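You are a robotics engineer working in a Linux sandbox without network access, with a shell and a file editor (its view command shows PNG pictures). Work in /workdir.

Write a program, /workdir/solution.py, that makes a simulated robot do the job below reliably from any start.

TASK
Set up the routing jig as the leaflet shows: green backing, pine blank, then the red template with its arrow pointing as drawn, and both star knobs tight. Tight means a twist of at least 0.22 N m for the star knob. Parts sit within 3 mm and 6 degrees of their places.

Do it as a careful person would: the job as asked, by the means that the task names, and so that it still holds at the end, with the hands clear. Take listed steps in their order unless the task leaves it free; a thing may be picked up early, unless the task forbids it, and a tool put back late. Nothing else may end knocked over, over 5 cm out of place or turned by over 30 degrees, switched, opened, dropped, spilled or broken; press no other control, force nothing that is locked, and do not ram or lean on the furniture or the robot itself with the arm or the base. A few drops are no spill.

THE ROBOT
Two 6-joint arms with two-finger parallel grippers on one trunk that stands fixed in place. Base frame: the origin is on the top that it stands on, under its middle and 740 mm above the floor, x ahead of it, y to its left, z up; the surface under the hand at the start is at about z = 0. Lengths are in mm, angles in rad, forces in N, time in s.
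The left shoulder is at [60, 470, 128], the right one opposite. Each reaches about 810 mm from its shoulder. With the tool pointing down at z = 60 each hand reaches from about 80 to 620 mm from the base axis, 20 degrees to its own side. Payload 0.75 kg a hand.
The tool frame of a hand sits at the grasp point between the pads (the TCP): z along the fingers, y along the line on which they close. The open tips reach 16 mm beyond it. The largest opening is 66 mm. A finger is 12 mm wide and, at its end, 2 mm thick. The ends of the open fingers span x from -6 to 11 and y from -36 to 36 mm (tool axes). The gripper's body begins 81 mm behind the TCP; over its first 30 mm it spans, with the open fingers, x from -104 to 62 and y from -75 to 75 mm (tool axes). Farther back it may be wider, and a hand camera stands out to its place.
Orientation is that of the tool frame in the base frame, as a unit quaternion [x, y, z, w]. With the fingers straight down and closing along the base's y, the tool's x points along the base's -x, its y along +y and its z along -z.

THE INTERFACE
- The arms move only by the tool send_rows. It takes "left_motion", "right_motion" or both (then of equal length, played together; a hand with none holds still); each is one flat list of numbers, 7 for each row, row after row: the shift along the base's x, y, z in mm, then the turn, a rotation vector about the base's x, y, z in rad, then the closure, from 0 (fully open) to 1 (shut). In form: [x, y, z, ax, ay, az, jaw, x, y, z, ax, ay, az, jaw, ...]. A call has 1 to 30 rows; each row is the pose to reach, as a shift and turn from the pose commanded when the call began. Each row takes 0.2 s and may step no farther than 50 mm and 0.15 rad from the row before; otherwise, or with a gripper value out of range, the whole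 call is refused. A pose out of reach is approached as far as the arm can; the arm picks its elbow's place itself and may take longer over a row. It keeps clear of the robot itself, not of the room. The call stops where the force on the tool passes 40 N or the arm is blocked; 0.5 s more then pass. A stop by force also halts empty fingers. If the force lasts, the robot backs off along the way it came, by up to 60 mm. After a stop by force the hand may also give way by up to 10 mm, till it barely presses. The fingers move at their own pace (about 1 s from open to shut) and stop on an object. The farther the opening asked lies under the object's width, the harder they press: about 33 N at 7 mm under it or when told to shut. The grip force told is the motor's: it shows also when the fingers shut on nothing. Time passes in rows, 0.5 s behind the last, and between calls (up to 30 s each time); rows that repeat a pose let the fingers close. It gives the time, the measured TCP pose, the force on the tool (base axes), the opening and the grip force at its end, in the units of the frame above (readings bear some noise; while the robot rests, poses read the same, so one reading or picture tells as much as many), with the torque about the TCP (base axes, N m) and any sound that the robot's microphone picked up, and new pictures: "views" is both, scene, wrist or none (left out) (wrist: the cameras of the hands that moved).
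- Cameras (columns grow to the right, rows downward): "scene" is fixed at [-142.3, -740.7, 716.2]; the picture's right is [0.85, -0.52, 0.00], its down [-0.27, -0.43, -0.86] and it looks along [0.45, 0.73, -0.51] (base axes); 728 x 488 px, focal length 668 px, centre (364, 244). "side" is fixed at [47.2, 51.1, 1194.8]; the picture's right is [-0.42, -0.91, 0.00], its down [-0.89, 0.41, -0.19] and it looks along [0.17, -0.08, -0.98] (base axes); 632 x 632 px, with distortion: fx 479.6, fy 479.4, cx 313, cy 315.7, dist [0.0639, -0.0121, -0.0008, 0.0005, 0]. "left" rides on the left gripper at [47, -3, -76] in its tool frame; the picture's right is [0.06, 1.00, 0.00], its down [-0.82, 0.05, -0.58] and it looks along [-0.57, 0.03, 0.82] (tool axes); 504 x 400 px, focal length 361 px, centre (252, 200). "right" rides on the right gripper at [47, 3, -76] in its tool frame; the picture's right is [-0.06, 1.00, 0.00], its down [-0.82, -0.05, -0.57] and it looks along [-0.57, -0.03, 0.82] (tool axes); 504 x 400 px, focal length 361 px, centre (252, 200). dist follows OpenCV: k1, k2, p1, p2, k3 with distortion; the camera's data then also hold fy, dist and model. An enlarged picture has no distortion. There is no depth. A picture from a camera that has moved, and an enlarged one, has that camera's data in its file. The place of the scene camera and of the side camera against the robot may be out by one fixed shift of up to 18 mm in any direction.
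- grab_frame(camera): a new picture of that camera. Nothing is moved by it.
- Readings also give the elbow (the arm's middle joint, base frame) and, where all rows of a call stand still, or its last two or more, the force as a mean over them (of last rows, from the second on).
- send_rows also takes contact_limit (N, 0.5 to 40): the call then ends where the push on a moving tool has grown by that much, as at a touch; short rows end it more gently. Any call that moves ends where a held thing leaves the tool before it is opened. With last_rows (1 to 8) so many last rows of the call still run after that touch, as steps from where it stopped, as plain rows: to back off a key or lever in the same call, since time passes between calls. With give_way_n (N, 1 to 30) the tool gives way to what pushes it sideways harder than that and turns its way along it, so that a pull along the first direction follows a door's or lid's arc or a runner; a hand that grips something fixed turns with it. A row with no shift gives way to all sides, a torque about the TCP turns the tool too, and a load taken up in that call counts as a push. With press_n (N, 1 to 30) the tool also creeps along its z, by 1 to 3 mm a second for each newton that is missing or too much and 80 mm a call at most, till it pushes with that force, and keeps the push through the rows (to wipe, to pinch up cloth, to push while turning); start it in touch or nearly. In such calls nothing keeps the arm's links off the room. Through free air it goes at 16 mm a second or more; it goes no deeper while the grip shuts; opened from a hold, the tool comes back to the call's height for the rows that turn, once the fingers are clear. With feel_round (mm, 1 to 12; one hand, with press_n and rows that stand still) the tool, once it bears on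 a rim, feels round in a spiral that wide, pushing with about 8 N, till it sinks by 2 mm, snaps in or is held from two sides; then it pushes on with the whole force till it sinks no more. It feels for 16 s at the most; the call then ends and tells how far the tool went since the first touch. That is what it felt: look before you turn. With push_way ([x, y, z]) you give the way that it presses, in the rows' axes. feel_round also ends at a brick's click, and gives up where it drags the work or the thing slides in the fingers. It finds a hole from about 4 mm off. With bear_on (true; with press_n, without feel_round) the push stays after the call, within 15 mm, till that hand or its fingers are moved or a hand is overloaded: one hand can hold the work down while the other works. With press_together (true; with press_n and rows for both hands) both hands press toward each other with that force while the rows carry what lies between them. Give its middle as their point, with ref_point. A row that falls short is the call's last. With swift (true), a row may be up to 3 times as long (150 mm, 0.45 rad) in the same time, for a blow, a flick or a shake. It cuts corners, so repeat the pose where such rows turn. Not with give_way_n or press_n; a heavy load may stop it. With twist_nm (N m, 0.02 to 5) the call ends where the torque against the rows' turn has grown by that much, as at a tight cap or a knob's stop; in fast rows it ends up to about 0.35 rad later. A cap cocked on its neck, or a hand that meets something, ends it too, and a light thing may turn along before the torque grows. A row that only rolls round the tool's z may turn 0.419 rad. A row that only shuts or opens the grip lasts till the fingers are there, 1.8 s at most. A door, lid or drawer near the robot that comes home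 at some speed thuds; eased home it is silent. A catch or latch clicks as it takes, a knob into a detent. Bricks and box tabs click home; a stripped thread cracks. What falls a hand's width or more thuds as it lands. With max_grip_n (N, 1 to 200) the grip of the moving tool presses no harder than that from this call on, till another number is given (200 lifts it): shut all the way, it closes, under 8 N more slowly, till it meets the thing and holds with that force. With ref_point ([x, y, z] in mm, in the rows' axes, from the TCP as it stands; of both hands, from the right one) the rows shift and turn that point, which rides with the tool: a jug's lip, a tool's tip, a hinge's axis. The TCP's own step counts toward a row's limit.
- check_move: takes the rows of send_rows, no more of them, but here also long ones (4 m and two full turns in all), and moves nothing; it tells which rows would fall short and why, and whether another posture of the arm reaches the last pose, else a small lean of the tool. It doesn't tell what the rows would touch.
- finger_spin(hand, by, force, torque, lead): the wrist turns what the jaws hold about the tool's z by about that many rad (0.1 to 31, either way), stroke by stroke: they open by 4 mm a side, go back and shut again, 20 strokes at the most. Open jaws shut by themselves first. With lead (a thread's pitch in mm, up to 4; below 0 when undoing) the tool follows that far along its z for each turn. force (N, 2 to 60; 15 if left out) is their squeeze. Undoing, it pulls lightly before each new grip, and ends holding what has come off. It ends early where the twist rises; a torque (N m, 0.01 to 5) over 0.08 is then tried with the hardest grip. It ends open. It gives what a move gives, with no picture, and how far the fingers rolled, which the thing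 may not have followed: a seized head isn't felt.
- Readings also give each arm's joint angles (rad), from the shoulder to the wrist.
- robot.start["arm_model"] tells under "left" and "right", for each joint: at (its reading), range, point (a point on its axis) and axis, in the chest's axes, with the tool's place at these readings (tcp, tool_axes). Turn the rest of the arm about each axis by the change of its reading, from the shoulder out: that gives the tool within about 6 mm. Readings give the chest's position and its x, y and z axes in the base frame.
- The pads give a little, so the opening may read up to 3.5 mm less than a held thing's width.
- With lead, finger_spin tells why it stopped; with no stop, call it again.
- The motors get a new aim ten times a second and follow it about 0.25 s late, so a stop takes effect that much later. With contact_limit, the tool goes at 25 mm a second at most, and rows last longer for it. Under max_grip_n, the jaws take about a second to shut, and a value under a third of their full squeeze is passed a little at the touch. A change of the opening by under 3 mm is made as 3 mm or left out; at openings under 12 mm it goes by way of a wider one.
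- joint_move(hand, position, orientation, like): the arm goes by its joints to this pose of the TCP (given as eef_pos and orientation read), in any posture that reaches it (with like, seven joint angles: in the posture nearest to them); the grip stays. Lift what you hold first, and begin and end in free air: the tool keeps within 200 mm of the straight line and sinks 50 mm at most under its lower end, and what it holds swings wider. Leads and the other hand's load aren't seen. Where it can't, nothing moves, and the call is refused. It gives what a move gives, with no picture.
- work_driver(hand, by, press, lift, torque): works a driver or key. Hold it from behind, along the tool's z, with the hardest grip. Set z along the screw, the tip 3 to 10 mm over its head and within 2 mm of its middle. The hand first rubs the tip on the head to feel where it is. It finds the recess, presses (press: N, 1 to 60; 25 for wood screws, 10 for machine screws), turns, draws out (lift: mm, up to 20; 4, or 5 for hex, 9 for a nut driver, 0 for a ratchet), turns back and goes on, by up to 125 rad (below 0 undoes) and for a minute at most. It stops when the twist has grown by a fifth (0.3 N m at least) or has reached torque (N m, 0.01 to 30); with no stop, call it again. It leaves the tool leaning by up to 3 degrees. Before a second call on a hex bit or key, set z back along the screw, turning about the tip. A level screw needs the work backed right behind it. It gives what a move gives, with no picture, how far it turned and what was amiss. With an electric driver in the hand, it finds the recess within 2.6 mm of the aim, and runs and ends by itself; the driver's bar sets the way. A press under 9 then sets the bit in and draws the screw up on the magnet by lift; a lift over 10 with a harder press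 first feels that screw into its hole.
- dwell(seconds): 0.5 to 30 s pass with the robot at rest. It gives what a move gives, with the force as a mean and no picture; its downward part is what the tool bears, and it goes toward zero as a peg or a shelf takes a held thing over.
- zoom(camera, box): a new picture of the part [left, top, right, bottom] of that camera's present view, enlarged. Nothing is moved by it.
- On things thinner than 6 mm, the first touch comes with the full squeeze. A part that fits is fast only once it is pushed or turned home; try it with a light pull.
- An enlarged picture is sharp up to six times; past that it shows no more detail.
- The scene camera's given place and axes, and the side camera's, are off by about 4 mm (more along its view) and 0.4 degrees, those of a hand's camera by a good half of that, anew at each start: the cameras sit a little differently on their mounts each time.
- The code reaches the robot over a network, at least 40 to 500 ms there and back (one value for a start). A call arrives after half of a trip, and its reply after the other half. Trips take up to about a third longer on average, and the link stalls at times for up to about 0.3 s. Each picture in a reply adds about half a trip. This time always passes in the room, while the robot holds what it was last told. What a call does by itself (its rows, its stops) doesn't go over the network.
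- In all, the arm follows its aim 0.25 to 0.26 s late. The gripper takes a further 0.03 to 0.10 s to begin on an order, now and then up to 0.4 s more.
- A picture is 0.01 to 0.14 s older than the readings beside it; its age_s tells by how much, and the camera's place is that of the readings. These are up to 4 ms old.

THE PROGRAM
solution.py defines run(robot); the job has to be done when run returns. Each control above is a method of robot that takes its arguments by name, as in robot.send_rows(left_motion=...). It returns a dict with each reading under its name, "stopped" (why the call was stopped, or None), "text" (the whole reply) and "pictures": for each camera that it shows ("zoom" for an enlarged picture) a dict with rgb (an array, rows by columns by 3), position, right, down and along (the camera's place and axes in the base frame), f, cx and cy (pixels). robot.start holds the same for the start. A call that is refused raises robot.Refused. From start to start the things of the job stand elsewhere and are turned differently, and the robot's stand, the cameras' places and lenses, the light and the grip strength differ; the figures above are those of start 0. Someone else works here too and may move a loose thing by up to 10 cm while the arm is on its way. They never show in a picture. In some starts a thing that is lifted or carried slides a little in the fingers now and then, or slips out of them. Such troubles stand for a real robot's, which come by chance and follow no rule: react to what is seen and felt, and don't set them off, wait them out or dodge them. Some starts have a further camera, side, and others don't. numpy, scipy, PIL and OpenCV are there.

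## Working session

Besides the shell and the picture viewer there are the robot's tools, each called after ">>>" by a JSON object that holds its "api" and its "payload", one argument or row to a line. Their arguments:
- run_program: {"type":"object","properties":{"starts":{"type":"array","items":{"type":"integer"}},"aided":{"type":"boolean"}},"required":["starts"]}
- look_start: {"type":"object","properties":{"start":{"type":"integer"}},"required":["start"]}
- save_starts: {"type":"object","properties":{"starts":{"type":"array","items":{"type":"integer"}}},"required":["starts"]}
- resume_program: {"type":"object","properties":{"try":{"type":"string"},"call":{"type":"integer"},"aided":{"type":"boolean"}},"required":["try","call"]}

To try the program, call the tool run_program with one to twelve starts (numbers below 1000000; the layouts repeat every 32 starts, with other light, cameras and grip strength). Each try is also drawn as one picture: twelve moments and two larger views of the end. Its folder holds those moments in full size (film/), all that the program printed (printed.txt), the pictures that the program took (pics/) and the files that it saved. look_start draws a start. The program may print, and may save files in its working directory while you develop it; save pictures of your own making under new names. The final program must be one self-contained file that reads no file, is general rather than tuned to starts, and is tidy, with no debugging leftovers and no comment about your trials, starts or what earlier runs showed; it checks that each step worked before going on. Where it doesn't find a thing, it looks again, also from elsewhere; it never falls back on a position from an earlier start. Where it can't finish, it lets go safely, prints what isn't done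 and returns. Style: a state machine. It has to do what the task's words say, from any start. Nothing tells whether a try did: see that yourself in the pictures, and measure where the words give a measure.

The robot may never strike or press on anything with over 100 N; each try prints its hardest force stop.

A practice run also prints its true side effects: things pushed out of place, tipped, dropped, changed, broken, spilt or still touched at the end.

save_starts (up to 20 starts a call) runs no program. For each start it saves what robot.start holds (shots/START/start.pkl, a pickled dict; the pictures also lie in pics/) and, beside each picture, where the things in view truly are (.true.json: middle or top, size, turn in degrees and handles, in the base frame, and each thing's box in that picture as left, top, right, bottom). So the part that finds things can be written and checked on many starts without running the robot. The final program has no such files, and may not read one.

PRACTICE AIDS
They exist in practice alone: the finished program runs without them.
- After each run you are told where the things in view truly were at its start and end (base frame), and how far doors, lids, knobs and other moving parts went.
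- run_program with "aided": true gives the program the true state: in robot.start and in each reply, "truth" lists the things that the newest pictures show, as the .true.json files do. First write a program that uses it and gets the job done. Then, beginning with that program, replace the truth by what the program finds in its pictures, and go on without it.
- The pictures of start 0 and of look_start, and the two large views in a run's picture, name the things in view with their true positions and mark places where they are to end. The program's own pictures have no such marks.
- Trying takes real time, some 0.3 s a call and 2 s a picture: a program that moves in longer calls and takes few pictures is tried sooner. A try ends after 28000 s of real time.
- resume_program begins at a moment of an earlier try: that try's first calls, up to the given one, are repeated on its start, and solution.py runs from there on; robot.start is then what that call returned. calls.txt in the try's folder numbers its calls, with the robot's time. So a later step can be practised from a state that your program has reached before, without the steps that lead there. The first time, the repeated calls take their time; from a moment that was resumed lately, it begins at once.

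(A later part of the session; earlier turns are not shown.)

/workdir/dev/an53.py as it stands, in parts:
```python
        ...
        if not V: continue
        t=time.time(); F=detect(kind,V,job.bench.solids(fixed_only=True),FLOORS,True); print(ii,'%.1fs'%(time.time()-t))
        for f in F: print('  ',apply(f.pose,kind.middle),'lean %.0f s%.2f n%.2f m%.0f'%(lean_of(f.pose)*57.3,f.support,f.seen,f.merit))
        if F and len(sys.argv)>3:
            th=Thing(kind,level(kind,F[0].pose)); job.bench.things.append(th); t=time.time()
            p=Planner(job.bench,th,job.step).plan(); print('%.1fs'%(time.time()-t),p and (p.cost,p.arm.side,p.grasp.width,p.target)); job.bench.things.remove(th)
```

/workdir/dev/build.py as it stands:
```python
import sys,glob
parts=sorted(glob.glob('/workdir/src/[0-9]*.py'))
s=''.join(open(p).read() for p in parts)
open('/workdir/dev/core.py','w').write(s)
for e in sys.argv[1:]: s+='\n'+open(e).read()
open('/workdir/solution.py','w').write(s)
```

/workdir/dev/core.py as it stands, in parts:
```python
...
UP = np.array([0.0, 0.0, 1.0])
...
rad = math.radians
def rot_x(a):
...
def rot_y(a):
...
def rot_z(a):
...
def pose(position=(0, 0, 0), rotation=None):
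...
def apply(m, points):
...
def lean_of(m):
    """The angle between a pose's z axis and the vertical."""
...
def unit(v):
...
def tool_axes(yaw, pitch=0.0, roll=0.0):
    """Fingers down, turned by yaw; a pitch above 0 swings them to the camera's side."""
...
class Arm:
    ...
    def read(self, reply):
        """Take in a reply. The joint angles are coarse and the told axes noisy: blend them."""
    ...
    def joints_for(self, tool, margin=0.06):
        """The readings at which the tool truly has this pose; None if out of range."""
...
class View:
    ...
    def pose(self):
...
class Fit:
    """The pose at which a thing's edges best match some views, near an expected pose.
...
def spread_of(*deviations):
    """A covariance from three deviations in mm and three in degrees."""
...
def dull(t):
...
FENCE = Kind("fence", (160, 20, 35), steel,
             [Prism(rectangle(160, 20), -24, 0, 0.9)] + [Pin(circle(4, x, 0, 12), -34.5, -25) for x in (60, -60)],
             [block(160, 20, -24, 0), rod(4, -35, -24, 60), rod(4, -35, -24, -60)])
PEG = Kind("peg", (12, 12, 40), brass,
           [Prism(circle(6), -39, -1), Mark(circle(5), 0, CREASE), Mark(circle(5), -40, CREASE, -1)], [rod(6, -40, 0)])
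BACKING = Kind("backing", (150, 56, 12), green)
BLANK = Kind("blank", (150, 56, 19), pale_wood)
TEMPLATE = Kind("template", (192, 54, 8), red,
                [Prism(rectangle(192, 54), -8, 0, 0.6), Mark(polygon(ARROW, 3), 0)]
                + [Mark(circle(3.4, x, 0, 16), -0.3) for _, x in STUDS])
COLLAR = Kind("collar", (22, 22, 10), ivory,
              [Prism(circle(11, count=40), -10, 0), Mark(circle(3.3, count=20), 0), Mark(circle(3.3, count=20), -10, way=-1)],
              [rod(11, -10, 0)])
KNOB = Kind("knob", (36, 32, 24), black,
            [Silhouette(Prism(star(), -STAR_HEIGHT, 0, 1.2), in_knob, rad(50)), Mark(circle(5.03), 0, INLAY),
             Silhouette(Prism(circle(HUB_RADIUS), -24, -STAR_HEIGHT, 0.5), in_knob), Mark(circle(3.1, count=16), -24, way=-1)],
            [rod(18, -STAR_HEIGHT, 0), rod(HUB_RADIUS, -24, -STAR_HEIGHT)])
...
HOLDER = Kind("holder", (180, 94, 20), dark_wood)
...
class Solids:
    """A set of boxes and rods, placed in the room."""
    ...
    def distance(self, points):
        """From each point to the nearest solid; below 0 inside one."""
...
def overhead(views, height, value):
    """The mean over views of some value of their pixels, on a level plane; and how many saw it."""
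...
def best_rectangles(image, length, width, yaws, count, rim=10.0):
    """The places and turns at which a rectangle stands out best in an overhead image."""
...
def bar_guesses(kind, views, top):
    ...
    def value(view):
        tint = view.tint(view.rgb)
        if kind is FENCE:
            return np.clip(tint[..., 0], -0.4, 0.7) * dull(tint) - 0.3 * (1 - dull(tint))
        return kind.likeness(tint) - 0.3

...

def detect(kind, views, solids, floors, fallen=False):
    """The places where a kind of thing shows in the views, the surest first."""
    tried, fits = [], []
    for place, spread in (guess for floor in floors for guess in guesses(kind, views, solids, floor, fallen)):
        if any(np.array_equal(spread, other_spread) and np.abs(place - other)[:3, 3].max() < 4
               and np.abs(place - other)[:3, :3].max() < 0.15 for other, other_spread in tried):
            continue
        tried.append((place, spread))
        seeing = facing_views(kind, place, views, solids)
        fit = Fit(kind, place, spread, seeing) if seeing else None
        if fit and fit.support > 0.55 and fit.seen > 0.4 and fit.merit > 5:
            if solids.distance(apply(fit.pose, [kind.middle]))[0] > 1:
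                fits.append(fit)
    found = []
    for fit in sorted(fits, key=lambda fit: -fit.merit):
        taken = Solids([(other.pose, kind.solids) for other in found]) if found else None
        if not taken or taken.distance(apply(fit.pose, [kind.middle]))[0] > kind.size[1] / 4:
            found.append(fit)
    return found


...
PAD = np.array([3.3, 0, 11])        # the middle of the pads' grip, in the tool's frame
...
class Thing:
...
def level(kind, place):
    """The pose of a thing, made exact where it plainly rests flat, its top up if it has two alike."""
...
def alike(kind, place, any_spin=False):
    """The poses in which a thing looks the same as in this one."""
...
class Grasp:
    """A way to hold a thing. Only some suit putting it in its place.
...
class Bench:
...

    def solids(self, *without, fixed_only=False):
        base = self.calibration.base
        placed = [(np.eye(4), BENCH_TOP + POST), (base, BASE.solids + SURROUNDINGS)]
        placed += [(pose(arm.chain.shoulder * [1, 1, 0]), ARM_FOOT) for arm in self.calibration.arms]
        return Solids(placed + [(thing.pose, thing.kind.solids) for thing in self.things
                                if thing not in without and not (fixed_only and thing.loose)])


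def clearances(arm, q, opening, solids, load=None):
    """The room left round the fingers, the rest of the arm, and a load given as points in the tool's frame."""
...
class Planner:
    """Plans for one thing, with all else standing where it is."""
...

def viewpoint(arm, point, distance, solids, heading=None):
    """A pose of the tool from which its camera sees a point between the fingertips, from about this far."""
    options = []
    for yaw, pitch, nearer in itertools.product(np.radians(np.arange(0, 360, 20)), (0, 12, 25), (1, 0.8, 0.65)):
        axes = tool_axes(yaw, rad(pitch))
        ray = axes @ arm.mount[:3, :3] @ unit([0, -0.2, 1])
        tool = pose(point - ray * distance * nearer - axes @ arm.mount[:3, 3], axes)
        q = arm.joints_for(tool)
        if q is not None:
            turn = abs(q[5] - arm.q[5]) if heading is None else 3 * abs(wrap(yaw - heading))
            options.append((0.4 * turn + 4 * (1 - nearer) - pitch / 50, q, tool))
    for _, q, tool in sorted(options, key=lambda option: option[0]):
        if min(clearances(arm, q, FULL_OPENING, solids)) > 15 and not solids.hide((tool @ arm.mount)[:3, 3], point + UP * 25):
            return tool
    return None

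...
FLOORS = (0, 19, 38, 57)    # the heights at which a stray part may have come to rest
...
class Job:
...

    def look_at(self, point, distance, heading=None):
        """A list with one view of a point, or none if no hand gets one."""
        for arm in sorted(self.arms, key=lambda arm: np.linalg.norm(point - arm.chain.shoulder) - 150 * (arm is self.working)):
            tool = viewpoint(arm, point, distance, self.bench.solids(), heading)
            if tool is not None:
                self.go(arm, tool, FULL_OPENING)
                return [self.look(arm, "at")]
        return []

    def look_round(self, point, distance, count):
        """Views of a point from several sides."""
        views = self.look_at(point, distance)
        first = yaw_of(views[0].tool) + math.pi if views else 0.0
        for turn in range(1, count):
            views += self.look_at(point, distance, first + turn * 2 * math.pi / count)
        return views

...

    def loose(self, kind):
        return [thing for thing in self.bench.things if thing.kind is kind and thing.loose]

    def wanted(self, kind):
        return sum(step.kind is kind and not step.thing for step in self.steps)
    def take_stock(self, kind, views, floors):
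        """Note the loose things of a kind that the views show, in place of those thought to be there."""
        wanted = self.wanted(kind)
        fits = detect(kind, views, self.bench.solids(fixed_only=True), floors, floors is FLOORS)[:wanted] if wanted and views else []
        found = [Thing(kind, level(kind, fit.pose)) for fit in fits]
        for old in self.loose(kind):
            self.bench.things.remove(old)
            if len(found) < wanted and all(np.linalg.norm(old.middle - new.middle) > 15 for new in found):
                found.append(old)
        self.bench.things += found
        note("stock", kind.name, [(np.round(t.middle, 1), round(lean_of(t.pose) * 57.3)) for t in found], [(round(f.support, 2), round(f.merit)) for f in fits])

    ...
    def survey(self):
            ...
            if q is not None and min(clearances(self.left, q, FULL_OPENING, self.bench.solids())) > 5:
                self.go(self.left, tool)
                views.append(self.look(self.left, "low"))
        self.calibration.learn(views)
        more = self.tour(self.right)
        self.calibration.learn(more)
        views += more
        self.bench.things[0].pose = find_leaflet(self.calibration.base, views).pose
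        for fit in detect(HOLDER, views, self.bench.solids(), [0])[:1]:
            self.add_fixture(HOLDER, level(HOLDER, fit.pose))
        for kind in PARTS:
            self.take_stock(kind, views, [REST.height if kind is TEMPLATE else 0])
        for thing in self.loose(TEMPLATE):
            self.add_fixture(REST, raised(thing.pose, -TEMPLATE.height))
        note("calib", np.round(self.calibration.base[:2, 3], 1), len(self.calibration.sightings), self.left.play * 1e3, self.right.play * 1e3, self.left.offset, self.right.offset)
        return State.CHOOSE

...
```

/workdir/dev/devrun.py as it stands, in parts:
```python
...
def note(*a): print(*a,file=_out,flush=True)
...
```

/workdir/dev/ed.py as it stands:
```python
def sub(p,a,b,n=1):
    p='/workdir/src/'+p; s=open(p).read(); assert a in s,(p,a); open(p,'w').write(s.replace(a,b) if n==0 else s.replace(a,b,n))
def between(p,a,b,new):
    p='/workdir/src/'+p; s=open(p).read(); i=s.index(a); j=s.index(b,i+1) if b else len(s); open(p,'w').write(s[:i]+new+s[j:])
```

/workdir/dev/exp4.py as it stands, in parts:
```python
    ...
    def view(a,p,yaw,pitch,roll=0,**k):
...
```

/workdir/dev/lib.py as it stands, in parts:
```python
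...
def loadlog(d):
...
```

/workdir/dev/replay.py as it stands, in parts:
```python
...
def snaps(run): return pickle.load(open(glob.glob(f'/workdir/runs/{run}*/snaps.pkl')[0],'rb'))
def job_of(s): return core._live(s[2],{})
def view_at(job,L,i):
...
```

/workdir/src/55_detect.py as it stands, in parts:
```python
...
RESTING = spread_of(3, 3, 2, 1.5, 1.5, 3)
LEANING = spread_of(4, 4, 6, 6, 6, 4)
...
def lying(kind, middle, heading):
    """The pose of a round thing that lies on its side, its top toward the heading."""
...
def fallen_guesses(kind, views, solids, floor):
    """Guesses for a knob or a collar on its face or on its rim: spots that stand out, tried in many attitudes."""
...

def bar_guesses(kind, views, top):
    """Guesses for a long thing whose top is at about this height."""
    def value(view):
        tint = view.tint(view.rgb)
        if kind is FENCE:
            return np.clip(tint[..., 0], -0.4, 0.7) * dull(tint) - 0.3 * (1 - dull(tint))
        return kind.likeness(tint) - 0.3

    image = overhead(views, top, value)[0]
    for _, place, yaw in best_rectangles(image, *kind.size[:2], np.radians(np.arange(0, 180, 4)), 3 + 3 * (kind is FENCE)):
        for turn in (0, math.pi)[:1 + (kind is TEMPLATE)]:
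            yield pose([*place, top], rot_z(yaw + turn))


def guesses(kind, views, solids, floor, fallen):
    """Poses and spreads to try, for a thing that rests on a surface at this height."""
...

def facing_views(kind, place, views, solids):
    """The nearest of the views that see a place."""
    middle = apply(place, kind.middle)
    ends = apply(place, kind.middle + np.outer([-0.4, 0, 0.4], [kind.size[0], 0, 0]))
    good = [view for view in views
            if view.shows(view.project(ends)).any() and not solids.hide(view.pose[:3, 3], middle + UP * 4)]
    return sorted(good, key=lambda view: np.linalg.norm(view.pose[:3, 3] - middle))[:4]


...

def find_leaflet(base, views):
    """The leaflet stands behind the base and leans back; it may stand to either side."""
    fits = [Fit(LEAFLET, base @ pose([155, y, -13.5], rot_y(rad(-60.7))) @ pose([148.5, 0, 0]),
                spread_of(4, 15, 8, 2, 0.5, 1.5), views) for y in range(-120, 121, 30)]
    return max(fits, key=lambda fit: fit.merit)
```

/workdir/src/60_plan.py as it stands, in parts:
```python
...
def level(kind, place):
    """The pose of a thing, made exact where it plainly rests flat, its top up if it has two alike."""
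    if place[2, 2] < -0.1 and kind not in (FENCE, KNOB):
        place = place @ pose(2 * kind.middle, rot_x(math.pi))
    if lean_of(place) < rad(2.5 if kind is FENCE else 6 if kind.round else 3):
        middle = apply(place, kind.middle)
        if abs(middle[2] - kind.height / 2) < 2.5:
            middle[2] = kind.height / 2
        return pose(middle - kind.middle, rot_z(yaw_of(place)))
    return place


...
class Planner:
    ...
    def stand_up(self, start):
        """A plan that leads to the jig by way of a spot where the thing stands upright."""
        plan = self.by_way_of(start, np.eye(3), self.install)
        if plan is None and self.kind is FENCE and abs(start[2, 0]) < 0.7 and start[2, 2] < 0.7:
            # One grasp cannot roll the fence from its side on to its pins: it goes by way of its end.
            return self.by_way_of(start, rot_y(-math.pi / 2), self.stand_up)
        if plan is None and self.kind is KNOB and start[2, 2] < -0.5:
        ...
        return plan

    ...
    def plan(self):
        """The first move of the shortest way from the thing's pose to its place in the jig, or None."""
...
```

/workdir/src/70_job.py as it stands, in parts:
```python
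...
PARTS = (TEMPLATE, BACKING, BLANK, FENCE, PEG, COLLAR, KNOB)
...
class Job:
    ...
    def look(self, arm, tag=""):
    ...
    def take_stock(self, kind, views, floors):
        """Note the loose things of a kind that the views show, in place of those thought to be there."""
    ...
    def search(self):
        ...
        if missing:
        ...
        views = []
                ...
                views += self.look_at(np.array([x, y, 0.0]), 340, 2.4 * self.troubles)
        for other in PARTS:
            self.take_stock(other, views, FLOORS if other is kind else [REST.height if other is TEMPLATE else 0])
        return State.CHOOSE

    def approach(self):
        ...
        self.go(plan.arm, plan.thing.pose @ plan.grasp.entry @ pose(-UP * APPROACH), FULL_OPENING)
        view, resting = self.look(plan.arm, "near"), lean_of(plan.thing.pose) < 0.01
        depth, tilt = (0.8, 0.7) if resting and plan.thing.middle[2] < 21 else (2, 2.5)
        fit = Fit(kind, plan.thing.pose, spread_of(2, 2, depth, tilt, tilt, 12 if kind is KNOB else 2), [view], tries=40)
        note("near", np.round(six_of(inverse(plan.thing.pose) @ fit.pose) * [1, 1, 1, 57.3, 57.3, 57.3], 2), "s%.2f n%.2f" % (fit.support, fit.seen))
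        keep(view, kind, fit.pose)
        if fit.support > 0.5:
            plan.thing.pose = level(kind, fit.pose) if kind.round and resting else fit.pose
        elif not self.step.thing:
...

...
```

View /workdir/tmp/show.png

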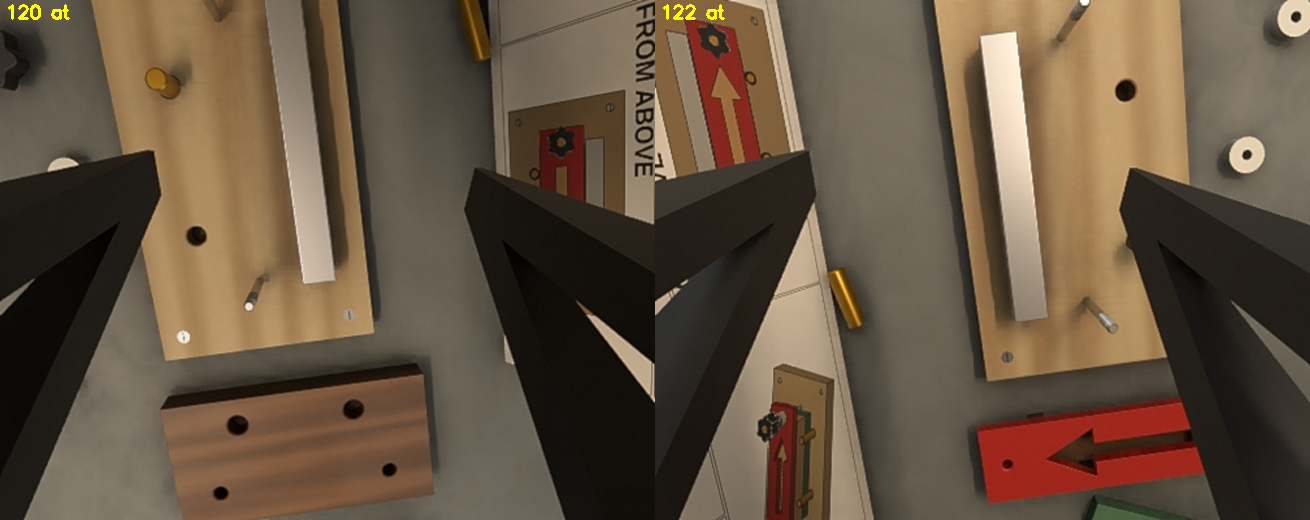

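```bash
cd /workdir; cat > tmp/e1.py <<'E'
from ed import *
# oblique further views
sub('60_plan.py','''def viewpoint(arm, point, distance, solids, heading=None):
    """A pose of the tool from which its camera sees a point between the fingertips, from about this far."""''',
'''def viewpoint(arm, point, distance, solids, heading=None, slant=False):
    """A pose of the tool from which its camera sees a point from about this far: from above, or at a slant."""''')
sub('60_plan.py','4 * (1 - nearer) - pitch / 50, q, tool))','4 * (1 - nearer) + pitch / (20 if slant else -50), q, tool))')
sub('70_job.py','def look_at(self, point, distance, heading=None):','def look_at(self, point, distance, heading=None, slant=False):')
sub('70_job.py','self.bench.solids(), heading)','self.bench.solids(), heading, slant)')
sub('70_job.py','first + turn * 2 * math.pi / count)','first + turn * 2 * math.pi / count, slant=True)')
# support
sub('55_detect.py','''def detect(kind, views, solids, floors, fallen=False):
    """The places where a kind of thing shows in the views, the surest first."""
    tried, fits = [], []
''','''def detect(kind, views, bench, floors, fallen=False):
    """The places where a kind of thing shows in the views, the surest first."""
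    solids = bench.solids(fixed_only=True)
    others = bench.solids(*bench.loose(kind))

    def worth(fit):
        """A fallen thing most likely rests on something that is known."""
        floats = fallen and others.distance(apply(fit.pose, kind.points)).min() > 5
        return fit.merit * (0.6 if floats else 1)

    tried, fits = [], []
''')
sub('55_detect.py','sorted(fits, key=lambda fit: -fit.merit):\n        taken','sorted(fits, key=worth, reverse=True):\n        taken')
sub('70_job.py','detect(kind, views, self.bench.solids(fixed_only=True), floors,','detect(kind, views, self.bench, floors,')
sub('70_job.py','detect(HOLDER, views, self.bench.solids(), [0])','detect(HOLDER, views, self.bench, [0])')
sub('70_job.py','''    def loose(self, kind):
        return [thing for thing in self.bench.things if thing.kind is kind and thing.loose]

''','')
s=open('/workdir/src/70_job.py').read().replace('self.loose(','self.bench.loose('); open('/workdir/src/70_job.py','w').write(s)
sub('60_plan.py','''    def solids(self, *without, fixed_only=False):''','''    def loose(self, kind):
        return [thing for thing in self.things if thing.kind is kind and thing.loose]

    def solids(self, *without, fixed_only=False):''')
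# peg by its ends
sub('60_plan.py','''    if kind is FENCE:
        grasps += [Grasp(1 + abs(along)''','''    if kind is PEG:
        # A peg that has rolled against something is taken by its ends.
        grasps += [Grasp(6 + abs(pitch) / 30, kind.middle, rot_y(math.pi / 2) @ tool_axes(math.pi / 2, rad(pitch)),
                         kind.height, pad=PAD + UP * 2) for pitch in (0, 20, -20, 35, -35)]
    if kind is FENCE:
        grasps += [Grasp(1 + abs(along)''')
sub('../dev/an53.py','job.bench.solids(fixed_only=True),FLOORS','job.bench,FLOORS')
E
PYTHONPATH=dev python3 tmp/e1.py; python3 dev/build.py dev/logger.py dev/devrun.py; cd dev; python3 an53.py 027_start86 0 p; python3 an53.py 027_start78 3,4 p; grep -n "detect(" *.py | grep -v core.py | cut -c1-80
```

```text
[(119, 'right peg'), (123, 'right peg'), (157, 'right peg'), (191, 'right peg'), (226, 'right peg'), (267, 'right peg')]
[120, 122] 0.5s
   [491.94 252.87   6.39] lean 88 s0.94 n1.78 m37
   [488.02 250.59  17.97] lean 87 s0.92 n1.77 m28
   [309.11 233.55  52.35] lean 6 s0.91 n1.00 m16
   [479.5  247.01  42.24] lean 86 s0.59 n1.73 m12
   [474.47 243.48  62.63] lean 90 s0.60 n1.71 m10
0.1s None
[(47, 'fence'), (57, 'fence'), (68, 'fence'), (179, 'right peg'), (188, 'right peg'), (197, 'right peg'), (206, 'right peg'), (215, 'right peg'), (224, 'right peg'), (233, 'right peg'), (242, 'right peg'), (251, 'right peg'), (260, 'right peg'), (269, 'right peg')]
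[181, 183] 0.8s
   [ 240.8  -100.97    9.82] lean 92 s0.89 n2.00 m30
   [ 240.82 -100.96   23.63] lean 89 s0.91 n2.00 m31
   [ 240.66 -100.37   41.24] lean 88 s0.77 n2.00 m21
   [ 345.29 -216.24   78.7 ] lean 5 s0.57 n0.97 m7
   [ 240.91 -101.17   60.21] lean 89 s0.58 n2.00 m9
2.0s (np.float64(20.789704115988407), 'left', np.float64(12.0), array([[ -0.  ,   0.5 ,   0.87, 187.32],
       [  0.  ,  -0.87,   0.5 , 120.  ],
       [  1.  ,   0.  ,   0.  ,   6.  ],
       [  0.  ,   0.  ,   0.  ,   1.  ]]))
[190, 192] 0.7s
   [ 240.77 -100.76   10.41] lean 91 s0.87 n2.00 m25
   [ 240.69 -100.71   23.96] lean 90 s0.94 n2.00 m34
   [240.38 -99.85  40.98] lean 88 s0.78 n2.00 m21
   [240.28 -99.7   61.35] lean 89 s0.56 n2.00 m9
2.0s (np.float64(20.778246637747735), 'left', np.float64(12.0), array([[ -0.  ,   0.5 ,   0.87, 187.32],
       [  0.  ,  -0.87,   0.5 , 120.  ],
       [  1.  ,   0.  ,   0.  ,   6.  ],
       [  0.  ,   0.  ,   0.  ,   1.  ]]))
an12.py:10:        t=time.time(); F=detect(K,V,S,(12,) if K is TEMPLATE else (0,
an20.py:8:f=detect(FENCE,[v for v in V if v.tag=='view'],S,[0])[0]; print('surve
an23.py:16:        f=detect(FENCE,[v for v in V if v.tag=='view'],S,[0])[0]; P=l
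an25.py:9:        f=detect(FENCE,[v for v in V if v.tag=='view'],S,[0])[0]; P=le
an53.py:11:        t=time.time(); F=detect(kind,V,job.bench,FLOORS,True); print(
```

```bash
cd /workdir; cat > tmp/e1.py <<'E'
from ed import *
sub('60_plan.py','''        grasps += [Grasp(6 + abs(pitch) / 30, kind.middle, rot_y(math.pi / 2) @ tool_axes(math.pi / 2, rad(pitch)),
                         kind.height, pad=PAD + UP * 2) for pitch in (0, 20, -20, 35, -35)]''',
'''        grasps += [Grasp(6 + abs(pitch) / 30 + abs(aside) / 3, kind.middle,
                         rot_y(math.pi / 2) @ tool_axes(math.pi / 2, rad(pitch)), kind.height, pad=PAD + [aside, 0, 3])
                   for pitch in (0, 20, -20, 35, -35) for aside in (0, 3.5, -3.5)]''')
between('55_detect.py','def detect(kind','def find_leaflet','''def detect(kind, views, bench, floors, fallen=False):
    """The places where a loose thing of a kind shows in the views, the surest first."""
    solids, others = bench.solids(fixed_only=True), bench.solids(*bench.loose(kind))
    twins = [thing.middle for thing in bench.things if thing.kind is kind and not thing.loose]

    def possible(place, seeing):
        """A thing is not inside another, does not float, and is not its twin in the jig seen at a wrong depth."""
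        middle = apply(place, kind.middle)
        eyes = [view.pose[:3, 3] for view in seeing]
        return (solids.distance(middle[None])[0] > 1
                and not (fallen and others.distance(apply(place, kind.points)).min() > 7)
                and not any(all(np.linalg.norm(np.cross(unit(middle - eye), twin - eye)) < 8 for eye in eyes)
                            for twin in twins))

    tried, fits = [], []
    for place, spread in (guess for floor in floors for guess in guesses(kind, views, solids, floor, fallen)):
        if any(np.array_equal(spread, other_spread) and np.abs(place - other)[:3, 3].max() < 4
               and np.abs(place - other)[:3, :3].max() < 0.15 for other, other_spread in tried):
            continue
        tried.append((place, spread))
        seeing = facing_views(kind, place, views, solids)
        fit = Fit(kind, place, spread, seeing) if seeing else None
        if fit and fit.support > 0.55 and fit.seen > 0.4 and fit.merit > 5 and possible(fit.pose, seeing):
            fits.append(fit)
    found = []
    for fit in sorted(fits, key=lambda fit: -fit.merit):
        taken = Solids([(other.pose, kind.solids) for other in found]) if found else None
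        if not taken or taken.distance(apply(fit.pose, [kind.middle]))[0] > kind.size[1] / 4:
            found.append(fit)
    return found


''')
E
PYTHONPATH=dev python3 tmp/e1.py; python3 dev/build.py dev/logger.py dev/devrun.py; cd dev; python3 an53.py 027_start86 0,1 p; python3 an53.py 027_start78 3 ; grep -n "def find_leaflet" -B3 -A2 ../src/55_detect.py
```

```text
[(119, 'right peg'), (123, 'right peg'), (157, 'right peg'), (191, 'right peg'), (226, 'right peg'), (267, 'right peg')]
[120, 122] 0.5s
   [491.94 252.87   6.39] lean 88 s0.94 n1.78 m37
0.9s (np.float64(25.64639682426117), 'left', 40, array([[ -0.  ,   0.5 ,   0.87, 467.32],
       [  0.  ,  -0.87,   0.5 , 520.  ],
       [  1.  ,   0.  ,   0.  ,   6.  ],
       [  0.  ,   0.  ,   0.  ,   1.  ]]))
[125, 127] 0.2s
   [183.61  56.18  15.21] lean 3 s0.89 n1.00 m20
0.2s (np.float64(1.7454273713919397), 'left', np.float64(12.0), array([[  0.5 ,   0.86,   0.  , 303.27],
       [ -0.86,   0.5 ,   0.  , 148.45],
       [  0.  ,   0.  ,   1.  ,  44.  ],
       [  0.  ,   0.  ,   0.  ,   1.  ]]))
[130, 132, 134, 136, 138, 140, 142, 145, 147, 150, 152, 154, 156] 4.1s
   [492.38 253.5    5.57] lean 91 s0.84 n3.76 m79
   [299.89 239.19  64.45] lean 3 s0.76 n1.24 m14
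0.1s None
[(47, 'fence'), (57, 'fence'), (68, 'fence'), (179, 'right peg'), (188, 'right peg'), (197, 'right peg'), (206, 'right peg'), (215, 'right peg'), (224, 'right peg'), (233, 'right peg'), (242, 'right peg'), (251, 'right peg'), (260, 'right peg'), (269, 'right peg')]
[181, 183] 0.7s
   [ 240.8  -100.97    9.82] lean 92 s0.89 n2.00 m30
   [ 345.29 -216.24   78.7 ] lean 5 s0.57 n0.97 m7
138-    return found
139-
140-
141:def find_leaflet(base, views):
142-    """The leaflet stands behind the base and leans back; it may stand to either side."""
143-    fits = [Fit(LEAFLET, base @ pose([155, y, -13.5], rot_y(rad(-60.7))) @ pose([148.5, 0, 0]),
```

```bash
cd /workdir; cat > tmp/e1.py <<'E'
from ed import *
sub('55_detect.py','''    solids, others = bench.solids(fixed_only=True), bench.solids(*bench.loose(kind))
''','''    solids = bench.solids(*bench.loose(kind), fixed_only=not fallen)
''')
sub('55_detect.py','fallen and others.distance','fallen and solids.distance')
sub('70_job.py','''        for other in PARTS:
            self.take_stock(other, views, FLOORS''','''        for other in sorted(PARTS, key=lambda other: other is kind):
            self.take_stock(other, views, FLOORS''')
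E
PYTHONPATH=dev python3 tmp/e1.py; python3 dev/build.py dev/logger.py dev/devrun.py; cd dev; cat > /workdir/tmp/a.py <<'E'
from replay import *
S=snaps('027_start86'); SS=[i for i,s in enumerate(S) if s[1]=='SEARCH']
j=job_of(S[SS[2]]); th=j.bench.loose(PEG)[0]; print(th.middle)
P=Planner(j.bench,th,j.step)
for g in P.grasps:
    if g.width==40:
        for like in alike(PEG,th.pose):
            tool=like@g.entry
            if tool[2,2]<-0.45:
                q=j.left.joints_for(tool)
                if q is not None: print(np.round(tool[:3,2],2),np.round(tool[:3,0],1),np.round(tool[:3,3],1),[np.round(clearances(j.left,q,o,P.solids)[:2],1) for o in (53,40)],round(q[5],2))
E
PYTHONPATH=. python3 ../tmp/a.py | sort -u
```

```text
Traceback (most recent call last):
  File "/workdir/dev/../tmp/a.py", line 1, in <module>
    from replay import *
  File "/workdir/dev/replay.py", line 2, in <module>
    from lib import *
  File "/workdir/dev/lib.py", line 1, in <module>
    import pickle, json, numpy as np, cv2, glob, os
ModuleNotFoundError: No module named 'cv2'
```

```bash
cd /workdir/dev; echo $PYTHONPATH; cp ../tmp/a.py an60.py; python3 an60.py | sort -u
```

```text
[ 0.   -0.01 -1.  ] [-1.  -0.2 -0. ] [492.1 253.6  19.6] [array([ -0.4, -42.4]), array([  0.7, -42.4])] 0.68
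[ 0.   -0.01 -1.  ] [-1.  -0.2 -0. ] [495.6 254.4  19.6] [array([ -3.4, -45.4]), array([ -2.2, -45.4])] 0.68
[ 0.   -0.01 -1.  ] [-1.  -0.2 -0. ] [499.  255.1  19.6] [array([ -6.4, -48.3]), array([ -5.2, -48.3])] 0.67
[ 0.   -0.01 -1.  ] [1.  0.2 0. ] [485.7 252.2  19.6] [array([0.9, 2.4]), array([2. , 2.4])] -2.45
[ 0.   -0.01 -1.  ] [1.  0.2 0. ] [489.1 253.   19.6] [array([-2.1, -0.6]), array([-0.9, -0.6])] -2.46
[ 0.   -0.01 -1.  ] [1.  0.2 0. ] [492.5 253.7  19.6] [array([-5.1, -3.5]), array([-3.9, -3.5])] -2.46
[ 0.34  0.06 -0.94] [-0.9 -0.2 -0.3] [487.5 252.6  18.7] [array([-0.3,  6.4]), array([-0.2,  6.4])] 1.03
[ 0.34  0.06 -0.94] [-0.9 -0.2 -0.3] [490.7 253.3  19.8] [array([-1.4,  4.2]), array([-0.2,  4.2])] 1.02
[ 0.34  0.06 -0.94] [-0.9 -0.2 -0.3] [493.9 254.   21. ] [array([-3.6,  2. ]), array([-2.4,  2. ])] 1.01
[ 0.34  0.06 -0.94] [0.9 0.2 0.3] [481.4 251.3  16.4] [array([-0.2, 11.5]), array([-0.1, 11.5])] -2.09
[ 0.34  0.06 -0.94] [0.9 0.2 0.3] [484.6 252.   17.6] [array([-1.5, 12.2]), array([-0.3, 12.2])] -2.1
[ 0.34  0.06 -0.94] [0.9 0.2 0.3] [487.8 252.7  18.8] [array([-3.7, 13.3]), array([-2.6, 13.3])] -2.11
[ 0.56  0.11 -0.82] [-0.8 -0.2 -0.6] [484.3 251.9  16.9] [array([-2. ,  2.3]), array([-1.9,  2.3])] 1.58
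[ 0.56  0.11 -0.82] [-0.8 -0.2 -0.6] [487.1 252.5  18.9] [array([-0.6,  4.3]), array([0.1, 4.3])] 1.56
[ 0.56  0.11 -0.82] [-0.8 -0.2 -0.6] [489.9 253.2  20.9] [array([-2.1,  6.7]), array([-0.9,  6.7])] 1.54
[ 0.56  0.11 -0.82] [0.8 0.2 0.6] [479.1 250.7  13.1] [array([ -1.9, -14.1]), array([ -1.8, -14.1])] -1.53
[ 0.56  0.11 -0.82] [0.8 0.2 0.6] [481.9 251.4  15.1] [array([ -0.7, -15.3]), array([  0.2, -15.3])] -1.55
[ 0.56  0.11 -0.82] [0.8 0.2 0.6] [484.7 252.   17.1] [array([ -2.1, -13.5]), array([ -1. , -13.5])] -1.57
[-0.33 -0.08 -0.94] [ 0.9  0.2 -0.3] [490.8 253.4  21. ] [array([-13.7, -36. ]), array([-12.5, -36. ])] -2.57
[-0.33 -0.08 -0.94] [ 0.9  0.2 -0.3] [494.  254.   19.8] [array([-17.1, -39.4]), array([-15.9, -39.4])] -2.57
[-0.33 -0.08 -0.94] [ 0.9  0.2 -0.3] [497.2 254.7  18.7] [array([-20.4, -42.7]), array([-19.3, -42.7])] -2.57
[-0.33 -0.08 -0.94] [-0.9 -0.2  0.3] [496.8 254.6  18.8] [array([-23.1, -61.7]), array([-22. , -61.7])] 0.57
[-0.33 -0.08 -0.94] [-0.9 -0.2  0.3] [500.1 255.3  17.6] [array([-26.5, -61.7]), array([-25.3, -61.7])] 0.57
[-0.33 -0.08 -0.94] [-0.9 -0.2  0.3] [503.3 256.   16.4] [array([-29.9, -62.4]), array([-28.7, -62.4])] 0.56
[-0.56 -0.13 -0.82] [ 0.8  0.2 -0.6] [494.7 254.2  20.9] [array([-31.3, -59.9]), array([-30.1, -59.9])] -2.56
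[-0.56 -0.13 -0.82] [ 0.8  0.2 -0.6] [497.6 254.8  18.9] [array([-34.7, -60.1]), array([-33.6, -60.1])] -2.56
[-0.56 -0.13 -0.82] [ 0.8  0.2 -0.6] [500.4 255.4  16.9] [array([-38.2, -58.8]), array([-37. , -58.8])] -2.56
[-0.56 -0.13 -0.82] [-0.8 -0.2  0.6] [500.  255.3  17.1] [array([-40.9, -62.1]), array([-39.7, -62.1])] 0.58
[-0.56 -0.13 -0.82] [-0.8 -0.2  0.6] [502.8 255.9  15.1] [array([-44.3, -61.8]), array([-43.1, -61.8])] 0.58
[-0.56 -0.13 -0.82] [-0.8 -0.2  0.6] [505.7 256.5  13.1] [array([-47.7, -65.3]), array([-46.6, -65.3])] 0.58
[492.38 253.5    5.57]
```

```bash
cd /workdir; cat > tmp/e1.py <<'E'
from ed import *
sub('60_plan.py','for pitch in (0, 20, -20, 35, -35) for aside','for pitch in (0, 10, -10, 22, -22) for aside')
sub('60_plan.py','''    if lean_of(place) < rad(2.5 if kind is FENCE else 6 if kind.round else 3):
        middle = apply(place, kind.middle)
        if abs''','''    middle = apply(place, kind.middle)
    if kind is PEG and abs(place[2, 2]) < 0.1 and middle[2] < 10.5:
        return lying(PEG, np.r_[middle[:2], PEG.size[0] / 2], math.atan2(place[1, 2], place[0, 2]))
    if lean_of(place) < rad(2.5 if kind is FENCE else 6 if kind.round else 3):
        if abs''')
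between('70_job.py','''        view, resting = self.look(plan.arm, "near")''','''        note("near"''','''        view, plumb = self.look(plan.arm, "near"), np.abs(plan.thing.pose[2, :3]) > 0.99995
        on_bench = plumb.any() and plan.thing.middle[2] < 21
        shifts, turns = np.where(plumb & on_bench, 0.8, 2), np.where(~plumb & on_bench, 0.7, 2.5)
        fit = Fit(kind, plan.thing.pose, spread_of(*shifts, *turns[:2], 12 if kind is KNOB else turns[2]), [view], tries=40)
''')
sub('70_job.py','if kind.round and resting else','if kind.round and plumb.any() else')
sub('60_plan.py','''    if kind is FENCE:
        grasps += [Grasp(1 + abs(along) / 20 + abs(pitch) / 40, (along, 0, -12),
                         rot_x(rad(rolled)) @ tool_axes(yaw, rad(pitch)), width, pad=PAD + UP)
                   for rolled, width in ((90, 24), (180, 20)) for yaw in (0, math.pi)
                   for along in (0, 20, -20, 38, -38) for pitch in (0, 20, -20, 40, -40, 50, -50)]
''','''    # A long thing may also rest on a side: the roll to that side, the width there, and where to hold it.
    sides = {FENCE: [(90, 24, 0, -12), (180, 20, 0, -12)], BLANK: [(90, 19, -16, -9.5)], BACKING: [(90, 12, -16, -6)]}
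    grasps += [Grasp(1 + abs(along) / 20 + abs(pitch) / 40, (along, y, z),
                     rot_x(rad(rolled)) @ tool_axes(yaw, rad(pitch)), width, pad=PAD + UP)
               for rolled, width, y, z in sides.get(kind, ()) for yaw in (0, math.pi)
               for along in (0, 20, -20, 38, -38) for pitch in (0, 20, -20, 40, -40, 50, -50)]
''')
sub('60_plan.py','''        if plan is None and self.kind is FENCE and abs(start[2, 0]) < 0.7 and start[2, 2] < 0.7:
            # One grasp cannot roll the fence from its side on to its pins: it goes by way of its end.''','''        if plan is None and not self.kind.round and abs(start[2, 0]) < 0.7 and start[2, 2] < 0.7:
            # One grasp cannot roll a long thing from its side: it goes by way of its end.''')
between('55_detect.py','def bar_guesses','def facing_views','''def bar_guesses(kind, views, top, width):
    """Guesses for a long thing whose upper face is about so high and so wide."""
    def value(view):
        tint = view.tint(view.rgb)
        if kind is FENCE:
            return np.clip(tint[..., 0], -0.4, 0.7) * dull(tint) - 0.3 * (1 - dull(tint))
        return kind.likeness(tint) - 0.3

    image, yaws = overhead(views, top, value)[0], np.radians(np.arange(0, 180, 4))
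    for _, place, yaw in best_rectangles(image, kind.size[0], width, yaws, 6 if kind is FENCE else 3):
        for turn in (0, math.pi)[:1 + (kind is TEMPLATE)]:
            yield pose([*place, top], rot_z(yaw + turn))


def guesses(kind, views, solids, floor, fallen):
    """Poses and spreads to try, for a thing that rests on a surface at this height."""
    if kind.round:
        finder = {PEG: peg_guesses, KNOB: knob_guesses, COLLAR: collar_guesses}[kind]
        usual = [guess for view in views for guess in finder(view, floor)]
        return usual + list(fallen_guesses(kind, views, solids, floor) if fallen and kind is not PEG else [])
    _, width, height = kind.size
    if kind is FENCE:
        turns = [pose([0, 12 * way, -10], rot_x(-way * math.pi / 2)) for way in (1, -1)]
        turns += [pose([0, 0, -20], rot_x(math.pi))] * fallen
        return ([(place, spread_of(3, 3, 5, 3, 3, 3)) for place in bar_guesses(kind, views, floor + 39, width)]
                + [(place @ turn, spread_of(3, 2, 3, 2, 3, 2))
                   for place in bar_guesses(kind, views, floor + width, width) for turn in turns])
    flat = [(place, LEANING if floor else RESTING) for place in bar_guesses(kind, views, floor + height, width)]
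    if not fallen or floor or kind is TEMPLATE:
        return flat
    on_edge = pose([0, -height / 2, -width / 2], rot_x(math.pi / 2))
    return flat + [(place @ on_edge, spread_of(4, 2, 6, 2, 4, 2)) for place in bar_guesses(kind, views, width, height)]


''')
E
PYTHONPATH=dev python3 tmp/e1.py; python3 dev/build.py dev/logger.py dev/devrun.py; cd dev; python3 an53.py 027_start86 0,1 p | grep -v "^ *\[ *-\?[01]\."; python3 an53.py 027_start85 2,3,4 p | grep -v "^ *\[ *-\?[01]\."; tail -12 ../runs/027_start85/out.txt | cut -c1-200
```

```text
[(119, 'right peg'), (123, 'right peg'), (157, 'right peg'), (191, 'right peg'), (226, 'right peg'), (267, 'right peg')]
[120, 122] 0.5s
   [491.94 252.87   6.39] lean 88 s0.94 n1.78 m37
1.1s (np.float64(25.393392203263936), 'left', 40, array([[ -0.  ,   0.5 ,   0.87, 467.32],
[125, 127] 0.2s
   [183.35  55.08  32.1 ] lean 4 s0.85 n1.00 m15
0.1s (np.float64(0.012094830315115792), 'left', np.float64(12.0), array([[  0.5 ,   0.86,   0.  , 303.27],
[130, 132, 134, 136, 138, 140, 142, 145, 147, 150, 152, 154, 156] 4.8s
   [492.38 253.5    5.57] lean 91 s0.84 n3.76 m79
   [299.89 239.19  64.45] lean 3 s0.76 n1.24 m14
0.1s None
[(57, 'fence'), (122, 'right peg'), (217, 'blank'), (233, 'blank'), (239, 'blank'), (276, 'blank'), (311, 'blank'), (343, 'blank'), (373, 'blank')]
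[218, 220] 2.2s
   [246.3   22.09  15.94] lean 2 s0.72 n1.90 m40
0.1s (np.float64(4.837847866684094), 'left', np.float64(56.0), array([[  0.01,   1.  ,   0.  , 338.44],
[234, 236] 2.2s
   [246.82  22.16  31.84] lean 91 s0.94 n2.00 m52
   [295.86 144.1   25.19] lean 7 s0.64 n1.38 m27
   [343.59  98.06  20.93] lean 8 s0.60 n1.26 m22
2.1s (np.float64(16.86564304723171), 'right', 19, array([[  0. ,  -1. ,  -0. , 210. ],
[240, 242] 1.9s
   [247.83  22.55  31.56] lean 91 s0.90 n1.36 m49
2.0s (np.float64(16.863279678439206), 'right', 19, array([[  0. ,  -1. ,  -0. , 210. ],
[245, 247, 250, 253, 256, 258, 261, 264, 267, 269, 273, 275] 3.3s
   [247.54  21.41  30.52] lean 90 s0.90 n3.04 m99
2.3s (np.float64(16.858672981427148), 'right', 19, array([[  0. ,  -1. ,  -0. , 210. ],
stock blank [] []
stock template [(array([364.3, 373.1,  15.7]), 0)] [(0.93, 247)]
stock backing [] []
stock blank [(array([344.1,  96.4,  19.4]), 9)] [(0.59, 32)]
stock fence [] []
stock peg [] []
stock collar [(array([114.7, 260.4,   5. ]), 0), (array([462.6, 134.4,   5. ]), 0)] [(0.85, 32)]
stock knob [(array([199. ,  84.9,  12. ]), 0), (array([439.1, 236.3,  12. ]), 0)] [(0.83, 67), (0.87, 27)]
STATE CHOOSE blank t 876.5
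   call 406
STATE FINISH blank t 876.5
   call 406
```

```bash
cd /workdir; cat > tmp/e1.py <<'E'
from ed import *
between('55_detect.py','''    solids = bench.solids(*bench.loose(kind), fixed''','''    tried, fits = [], []''','''    solids = bench.solids(*bench.loose(kind), fixed_only=not fallen)
    others = [thing for thing in bench.things if thing.kind is not HOLDER and thing not in bench.loose(kind)]
    neighbours = Solids([(thing.pose, thing.kind.solids) for thing in others])
    twins = [thing.middle for thing in others if thing.kind is kind]

    def possible(place, seeing):
        """A thing is not inside another, does not float, and is not its twin in the jig seen at a wrong depth."""
        middle, points = apply(place, kind.middle), apply(place, kind.points)
        if fallen and (solids.distance(points).min() > 7 or neighbours.distance(points).min() < -4):
            return False
        eyes = [view.pose[:3, 3] for view in seeing]
        return solids.distance(middle[None])[0] > 1 and not any(
            all(np.linalg.norm(np.cross(unit(middle - eye), twin - eye)) < 8 for eye in eyes) for twin in twins)

''')
sub('../dev/an53.py',"th=Thing(kind,level(kind,F[0].pose)); job.bench","job.bench.things=[t for t in job.bench.things if t not in job.bench.loose(kind) or np.linalg.norm(t.middle-apply(F[0].pose,kind.middle))>15]; th=Thing(kind,level(kind,F[0].pose)); job.bench")
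E
PYTHONPATH=dev python3 tmp/e1.py; python3 dev/build.py dev/logger.py dev/devrun.py; cd dev; python3 an53.py 027_start86 1 p | grep -v "^ *\[ *-\?[01]\."; python3 an53.py 027_start85 2,3 | grep -v "^ *\[ *-\?[01]\."; cat > an61.py <<'E'
# regression: re-run every recorded local search with the present detect and compare with what was stocked
from replay import *; import sys,glob,os
for d in sorted(sum((glob.glob(f'/workdir/runs/{r}_*') for r in sys.argv[1:]),[])):
    run=os.path.basename(d); L=loadlog(run); S=snaps(run); base=S[0][0]
    for k,s in enumerate(S[:-1]):
        if s[1]!='SEARCH': continue
        job=job_of(s)
        if not job.missing: continue
        a,b=s[0]-base,S[k+1][0]-base
        idx=[i for i in range(a,b) if L['log'][i]['name']=='grab_frame']
        kind=job.missing.kind; nxt=job_of(S[k+1])
        old=[t.middle for t in job.bench.loose(kind)]
        new=[t.middle for t in nxt.bench.loose(kind) if all(np.linalg.norm(t.middle-o)>12 for o in old)]
        F=detect(kind,[view_at(job,L,i) for i in idx[:2]],job.bench,FLOORS,True)
        got=[apply(f.pose,kind.middle) for f in F]
        same=len(idx)==2 and new and any(np.linalg.norm(g-new[0])<3 for g in got[:job.wanted(kind)])
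        if not same: print(run,s[0],kind.name,len(idx),'was',np.round(new).tolist(),'now',np.round(got).tolist())
E
python3 an61.py 027
```

```text
[(119, 'right peg'), (123, 'right peg'), (157, 'right peg'), (191, 'right peg'), (226, 'right peg'), (267, 'right peg')]
[125, 127] 0.2s
   [183.35  55.08  32.1 ] lean 4 s0.85 n1.00 m15
0.1s (np.float64(0.012094830315115792), 'left', np.float64(12.0), array([[  0.5 ,   0.86,   0.  , 303.27],
[130, 132, 134, 136, 138, 140, 142, 145, 147, 150, 152, 154, 156] 4.6s
   [492.38 253.5    5.57] lean 91 s0.84 n3.76 m79
   [299.89 239.19  64.45] lean 3 s0.76 n1.24 m14
1.1s (np.float64(25.491047023390813), 'left', 40, array([[ -0.  ,   0.5 ,   0.87, 467.32],
[(57, 'fence'), (122, 'right peg'), (217, 'blank'), (233, 'blank'), (239, 'blank'), (276, 'blank'), (311, 'blank'), (343, 'blank'), (373, 'blank')]
[218, 220] 2.1s
   [246.3   22.09  15.94] lean 2 s0.72 n1.90 m40
[234, 236] 2.1s
   [246.82  22.16  31.84] lean 91 s0.94 n2.00 m52
027_start67 234 template 10 was [[294.0, 359.0, 54.0]] now []
027_start78 179 peg 2 was [[241.0, -101.0, 24.0]] now [[241.0, -101.0, 10.0], [345.0, -216.0, 79.0]]
027_start78 188 peg 2 was [[241.0, -101.0, 24.0]] now [[241.0, -101.0, 10.0]]
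027_start78 197 peg 2 was [[241.0, -101.0, 23.0]] now [[241.0, -101.0, 9.0]]
027_start78 206 peg 2 was [[241.0, -101.0, 23.0]] now [[241.0, -101.0, 10.0], [340.0, -213.0, 79.0]]
027_start78 215 peg 2 was [[240.0, -101.0, 23.0]] now [[241.0, -101.0, 9.0], [341.0, -213.0, 76.0]]
027_start78 224 peg 2 was [[241.0, -100.0, 23.0]] now [[241.0, -101.0, 9.0]]
027_start78 233 peg 2 was [[241.0, -101.0, 23.0]] now [[241.0, -101.0, 9.0], [346.0, -218.0, 76.0], [240.0, -100.0, 20.0]]
027_start78 242 peg 2 was [[241.0, -101.0, 22.0]] now [[241.0, -101.0, 10.0]]
027_start78 251 peg 2 was [[240.0, -100.0, 23.0]] now [[241.0, -101.0, 9.0]]
027_start78 260 peg 2 was [[241.0, -101.0, 21.0]] now [[241.0, -101.0, 9.0]]
027_start78 269 peg 2 was [[241.0, -101.0, 26.0]] now [[240.0, -101.0, 10.0]]
027_start85 233 blank 2 was [[296.0, 144.0, 25.0]] now [[247.0, 22.0, 32.0]]
027_start85 239 blank 14 was [] now [[248.0, 23.0, 32.0]]
027_start85 311 blank 14 was [] now [[246.0, 21.0, 28.0]]
027_start85 373 blank 14 was [[344.0, 96.0, 19.0]] now [[248.0, 67.0, 29.0]]
027_start94 96 peg 2 was [[453.0, 241.0, 11.0]] now [[445.0, 127.0, 9.0], [303.0, 237.0, 46.0]]
```

```bash
cd /workdir; mv dev/inject dev/inject.off; echo "027_start85 217" > dev/resume.txt; cat dev/devrun.py | tail -60
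```

```text
    if id(o) in memo: return memo[id(o)]
    if type(o).__name__ in ('Job','Arm','Chain','Step','Calibration','Bench','Thing','Plan','Grasp'):
        d=memo[id(o)]={'__class__':type(o).__name__}
        d.update({k:_plain(v,memo) for k,v in vars(o).items() if k!='sightings'}); return d
    if isinstance(o,Kind): return '@k'+o.name
    if o is _R: return '@robot'
    if isinstance(o,(list,tuple)): return [_plain(v,memo) for v in o]
    if isinstance(o,dict): return {k:v for k,v in o.items() if k!='pictures'}
    if isinstance(o,np.ndarray): return o.copy()
    return o
def _live(o,memo):
    if id(o) in memo: return memo[id(o)]
    if isinstance(o,dict) and '__class__' in o:
        x=memo[id(o)]=object.__new__(globals()[o['__class__']]); x.sightings={}
        for k,v in o.items():
            if k!='__class__': setattr(x,k,_live(v,memo))
        return x
    if isinstance(o,str) and o=='@robot': return _R
    if isinstance(o,str) and o[:2]=='@k': return [v for v in globals().values() if isinstance(v,Kind) and v.name==o[2:]][0]
    if isinstance(o,list): return [_live(v,memo) for v in o]
    return o
_plans={}
def snapshot(job,state):
    if state is State.TIGHTEN: _plans[job.step.name]=job.plan
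    note('   call',_base+len(_R.log)); _snaps.append((_base+len(_R.log),state.name,_plain(job,{})))
def _inject(job,seed):
    spec=open('/workdir/dev/inject').read().split(); p=float(spec[0]); rng=np.random.default_rng(seed); plain=Job.carry; n=[0]; last=[None]
    def carry(self):
        plan=self.plan; arm=plan.arm
        if n[0]<int(spec[1]) and last[0]!=self.step.name and rng.random()<p and (len(spec)<3 or plan.thing.kind.name in spec[2:]):
            n[0]+=1; last[0]=self.step.name
            tool=self.tool_for(raised(plan.target,self.step.hover if plan.installs else 25))
            stops=route(arm,tool,self.bench.solids(plan.thing),arm.width,apply(self.held,plan.thing.kind.points))
            path=[q for a,b in zip([arm.q]+stops,stops) for q in arm.swing(a,b)]
            k=int(rng.random()*0.8*len(path))
            if k: arm.follow(path[:k],rest=0,relax=False)
            arm.follow(path[k:k+1],min(66,arm.width+12),relax=False)
            note('INJECT',plan.thing.kind.name,k,len(path),np.round(arm.tool[:3,3]))
            raise Stopped('injected drop')
        return plain(self)
    Job.carry=carry
def run(robot):
    global _R,_base
    import os,glob,traceback
    _R=Rec(robot)
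    if os.path.exists('/workdir/dev/inject'): _inject(None,int(abs(sum(robot.start['left_eef_pos'])*10+sum(robot.start['right_eef_pos'])*1000)))
    try:
        if 'arm_model' not in robot.start or robot.start['time']>0:
            d,_base=open('/workdir/dev/resume.txt').read().split(); _base=int(_base)
            _,name,data=[s for s in _pk.load(open(glob.glob(f'/workdir/runs/{d}*/snaps.pkl')[0],'rb')) if s[0]==_base][0]
            job=_live(data,{})
            for s,n in zip(job.steps,leaflet_steps()): vars(s).update({k:v for k,v in vars(n).items() if k not in('thing','done')})
            if os.path.exists('/workdir/dev/exp.py'): exec(open('/workdir/dev/exp.py').read(),{**globals(),'job':job,'state':State[name]})
            else: job.run(State[name])
        else:
            job=Job(_R); job.run()
            if os.path.exists('/workdir/dev/retwist') and all(s.done for s in job.steps):
                note('RETWIST'); job.step=job.steps[8]; job.plan=_plans[job.step.name]; job.step.done=False; job.run(State.APPROACH)
    except Exception: note(traceback.format_exc()); raise
    finally: _R.save(); _pk.dump(_kept,open('kept.pkl','wb')); _pk.dump(_snaps,open('snaps.pkl','wb'))
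```

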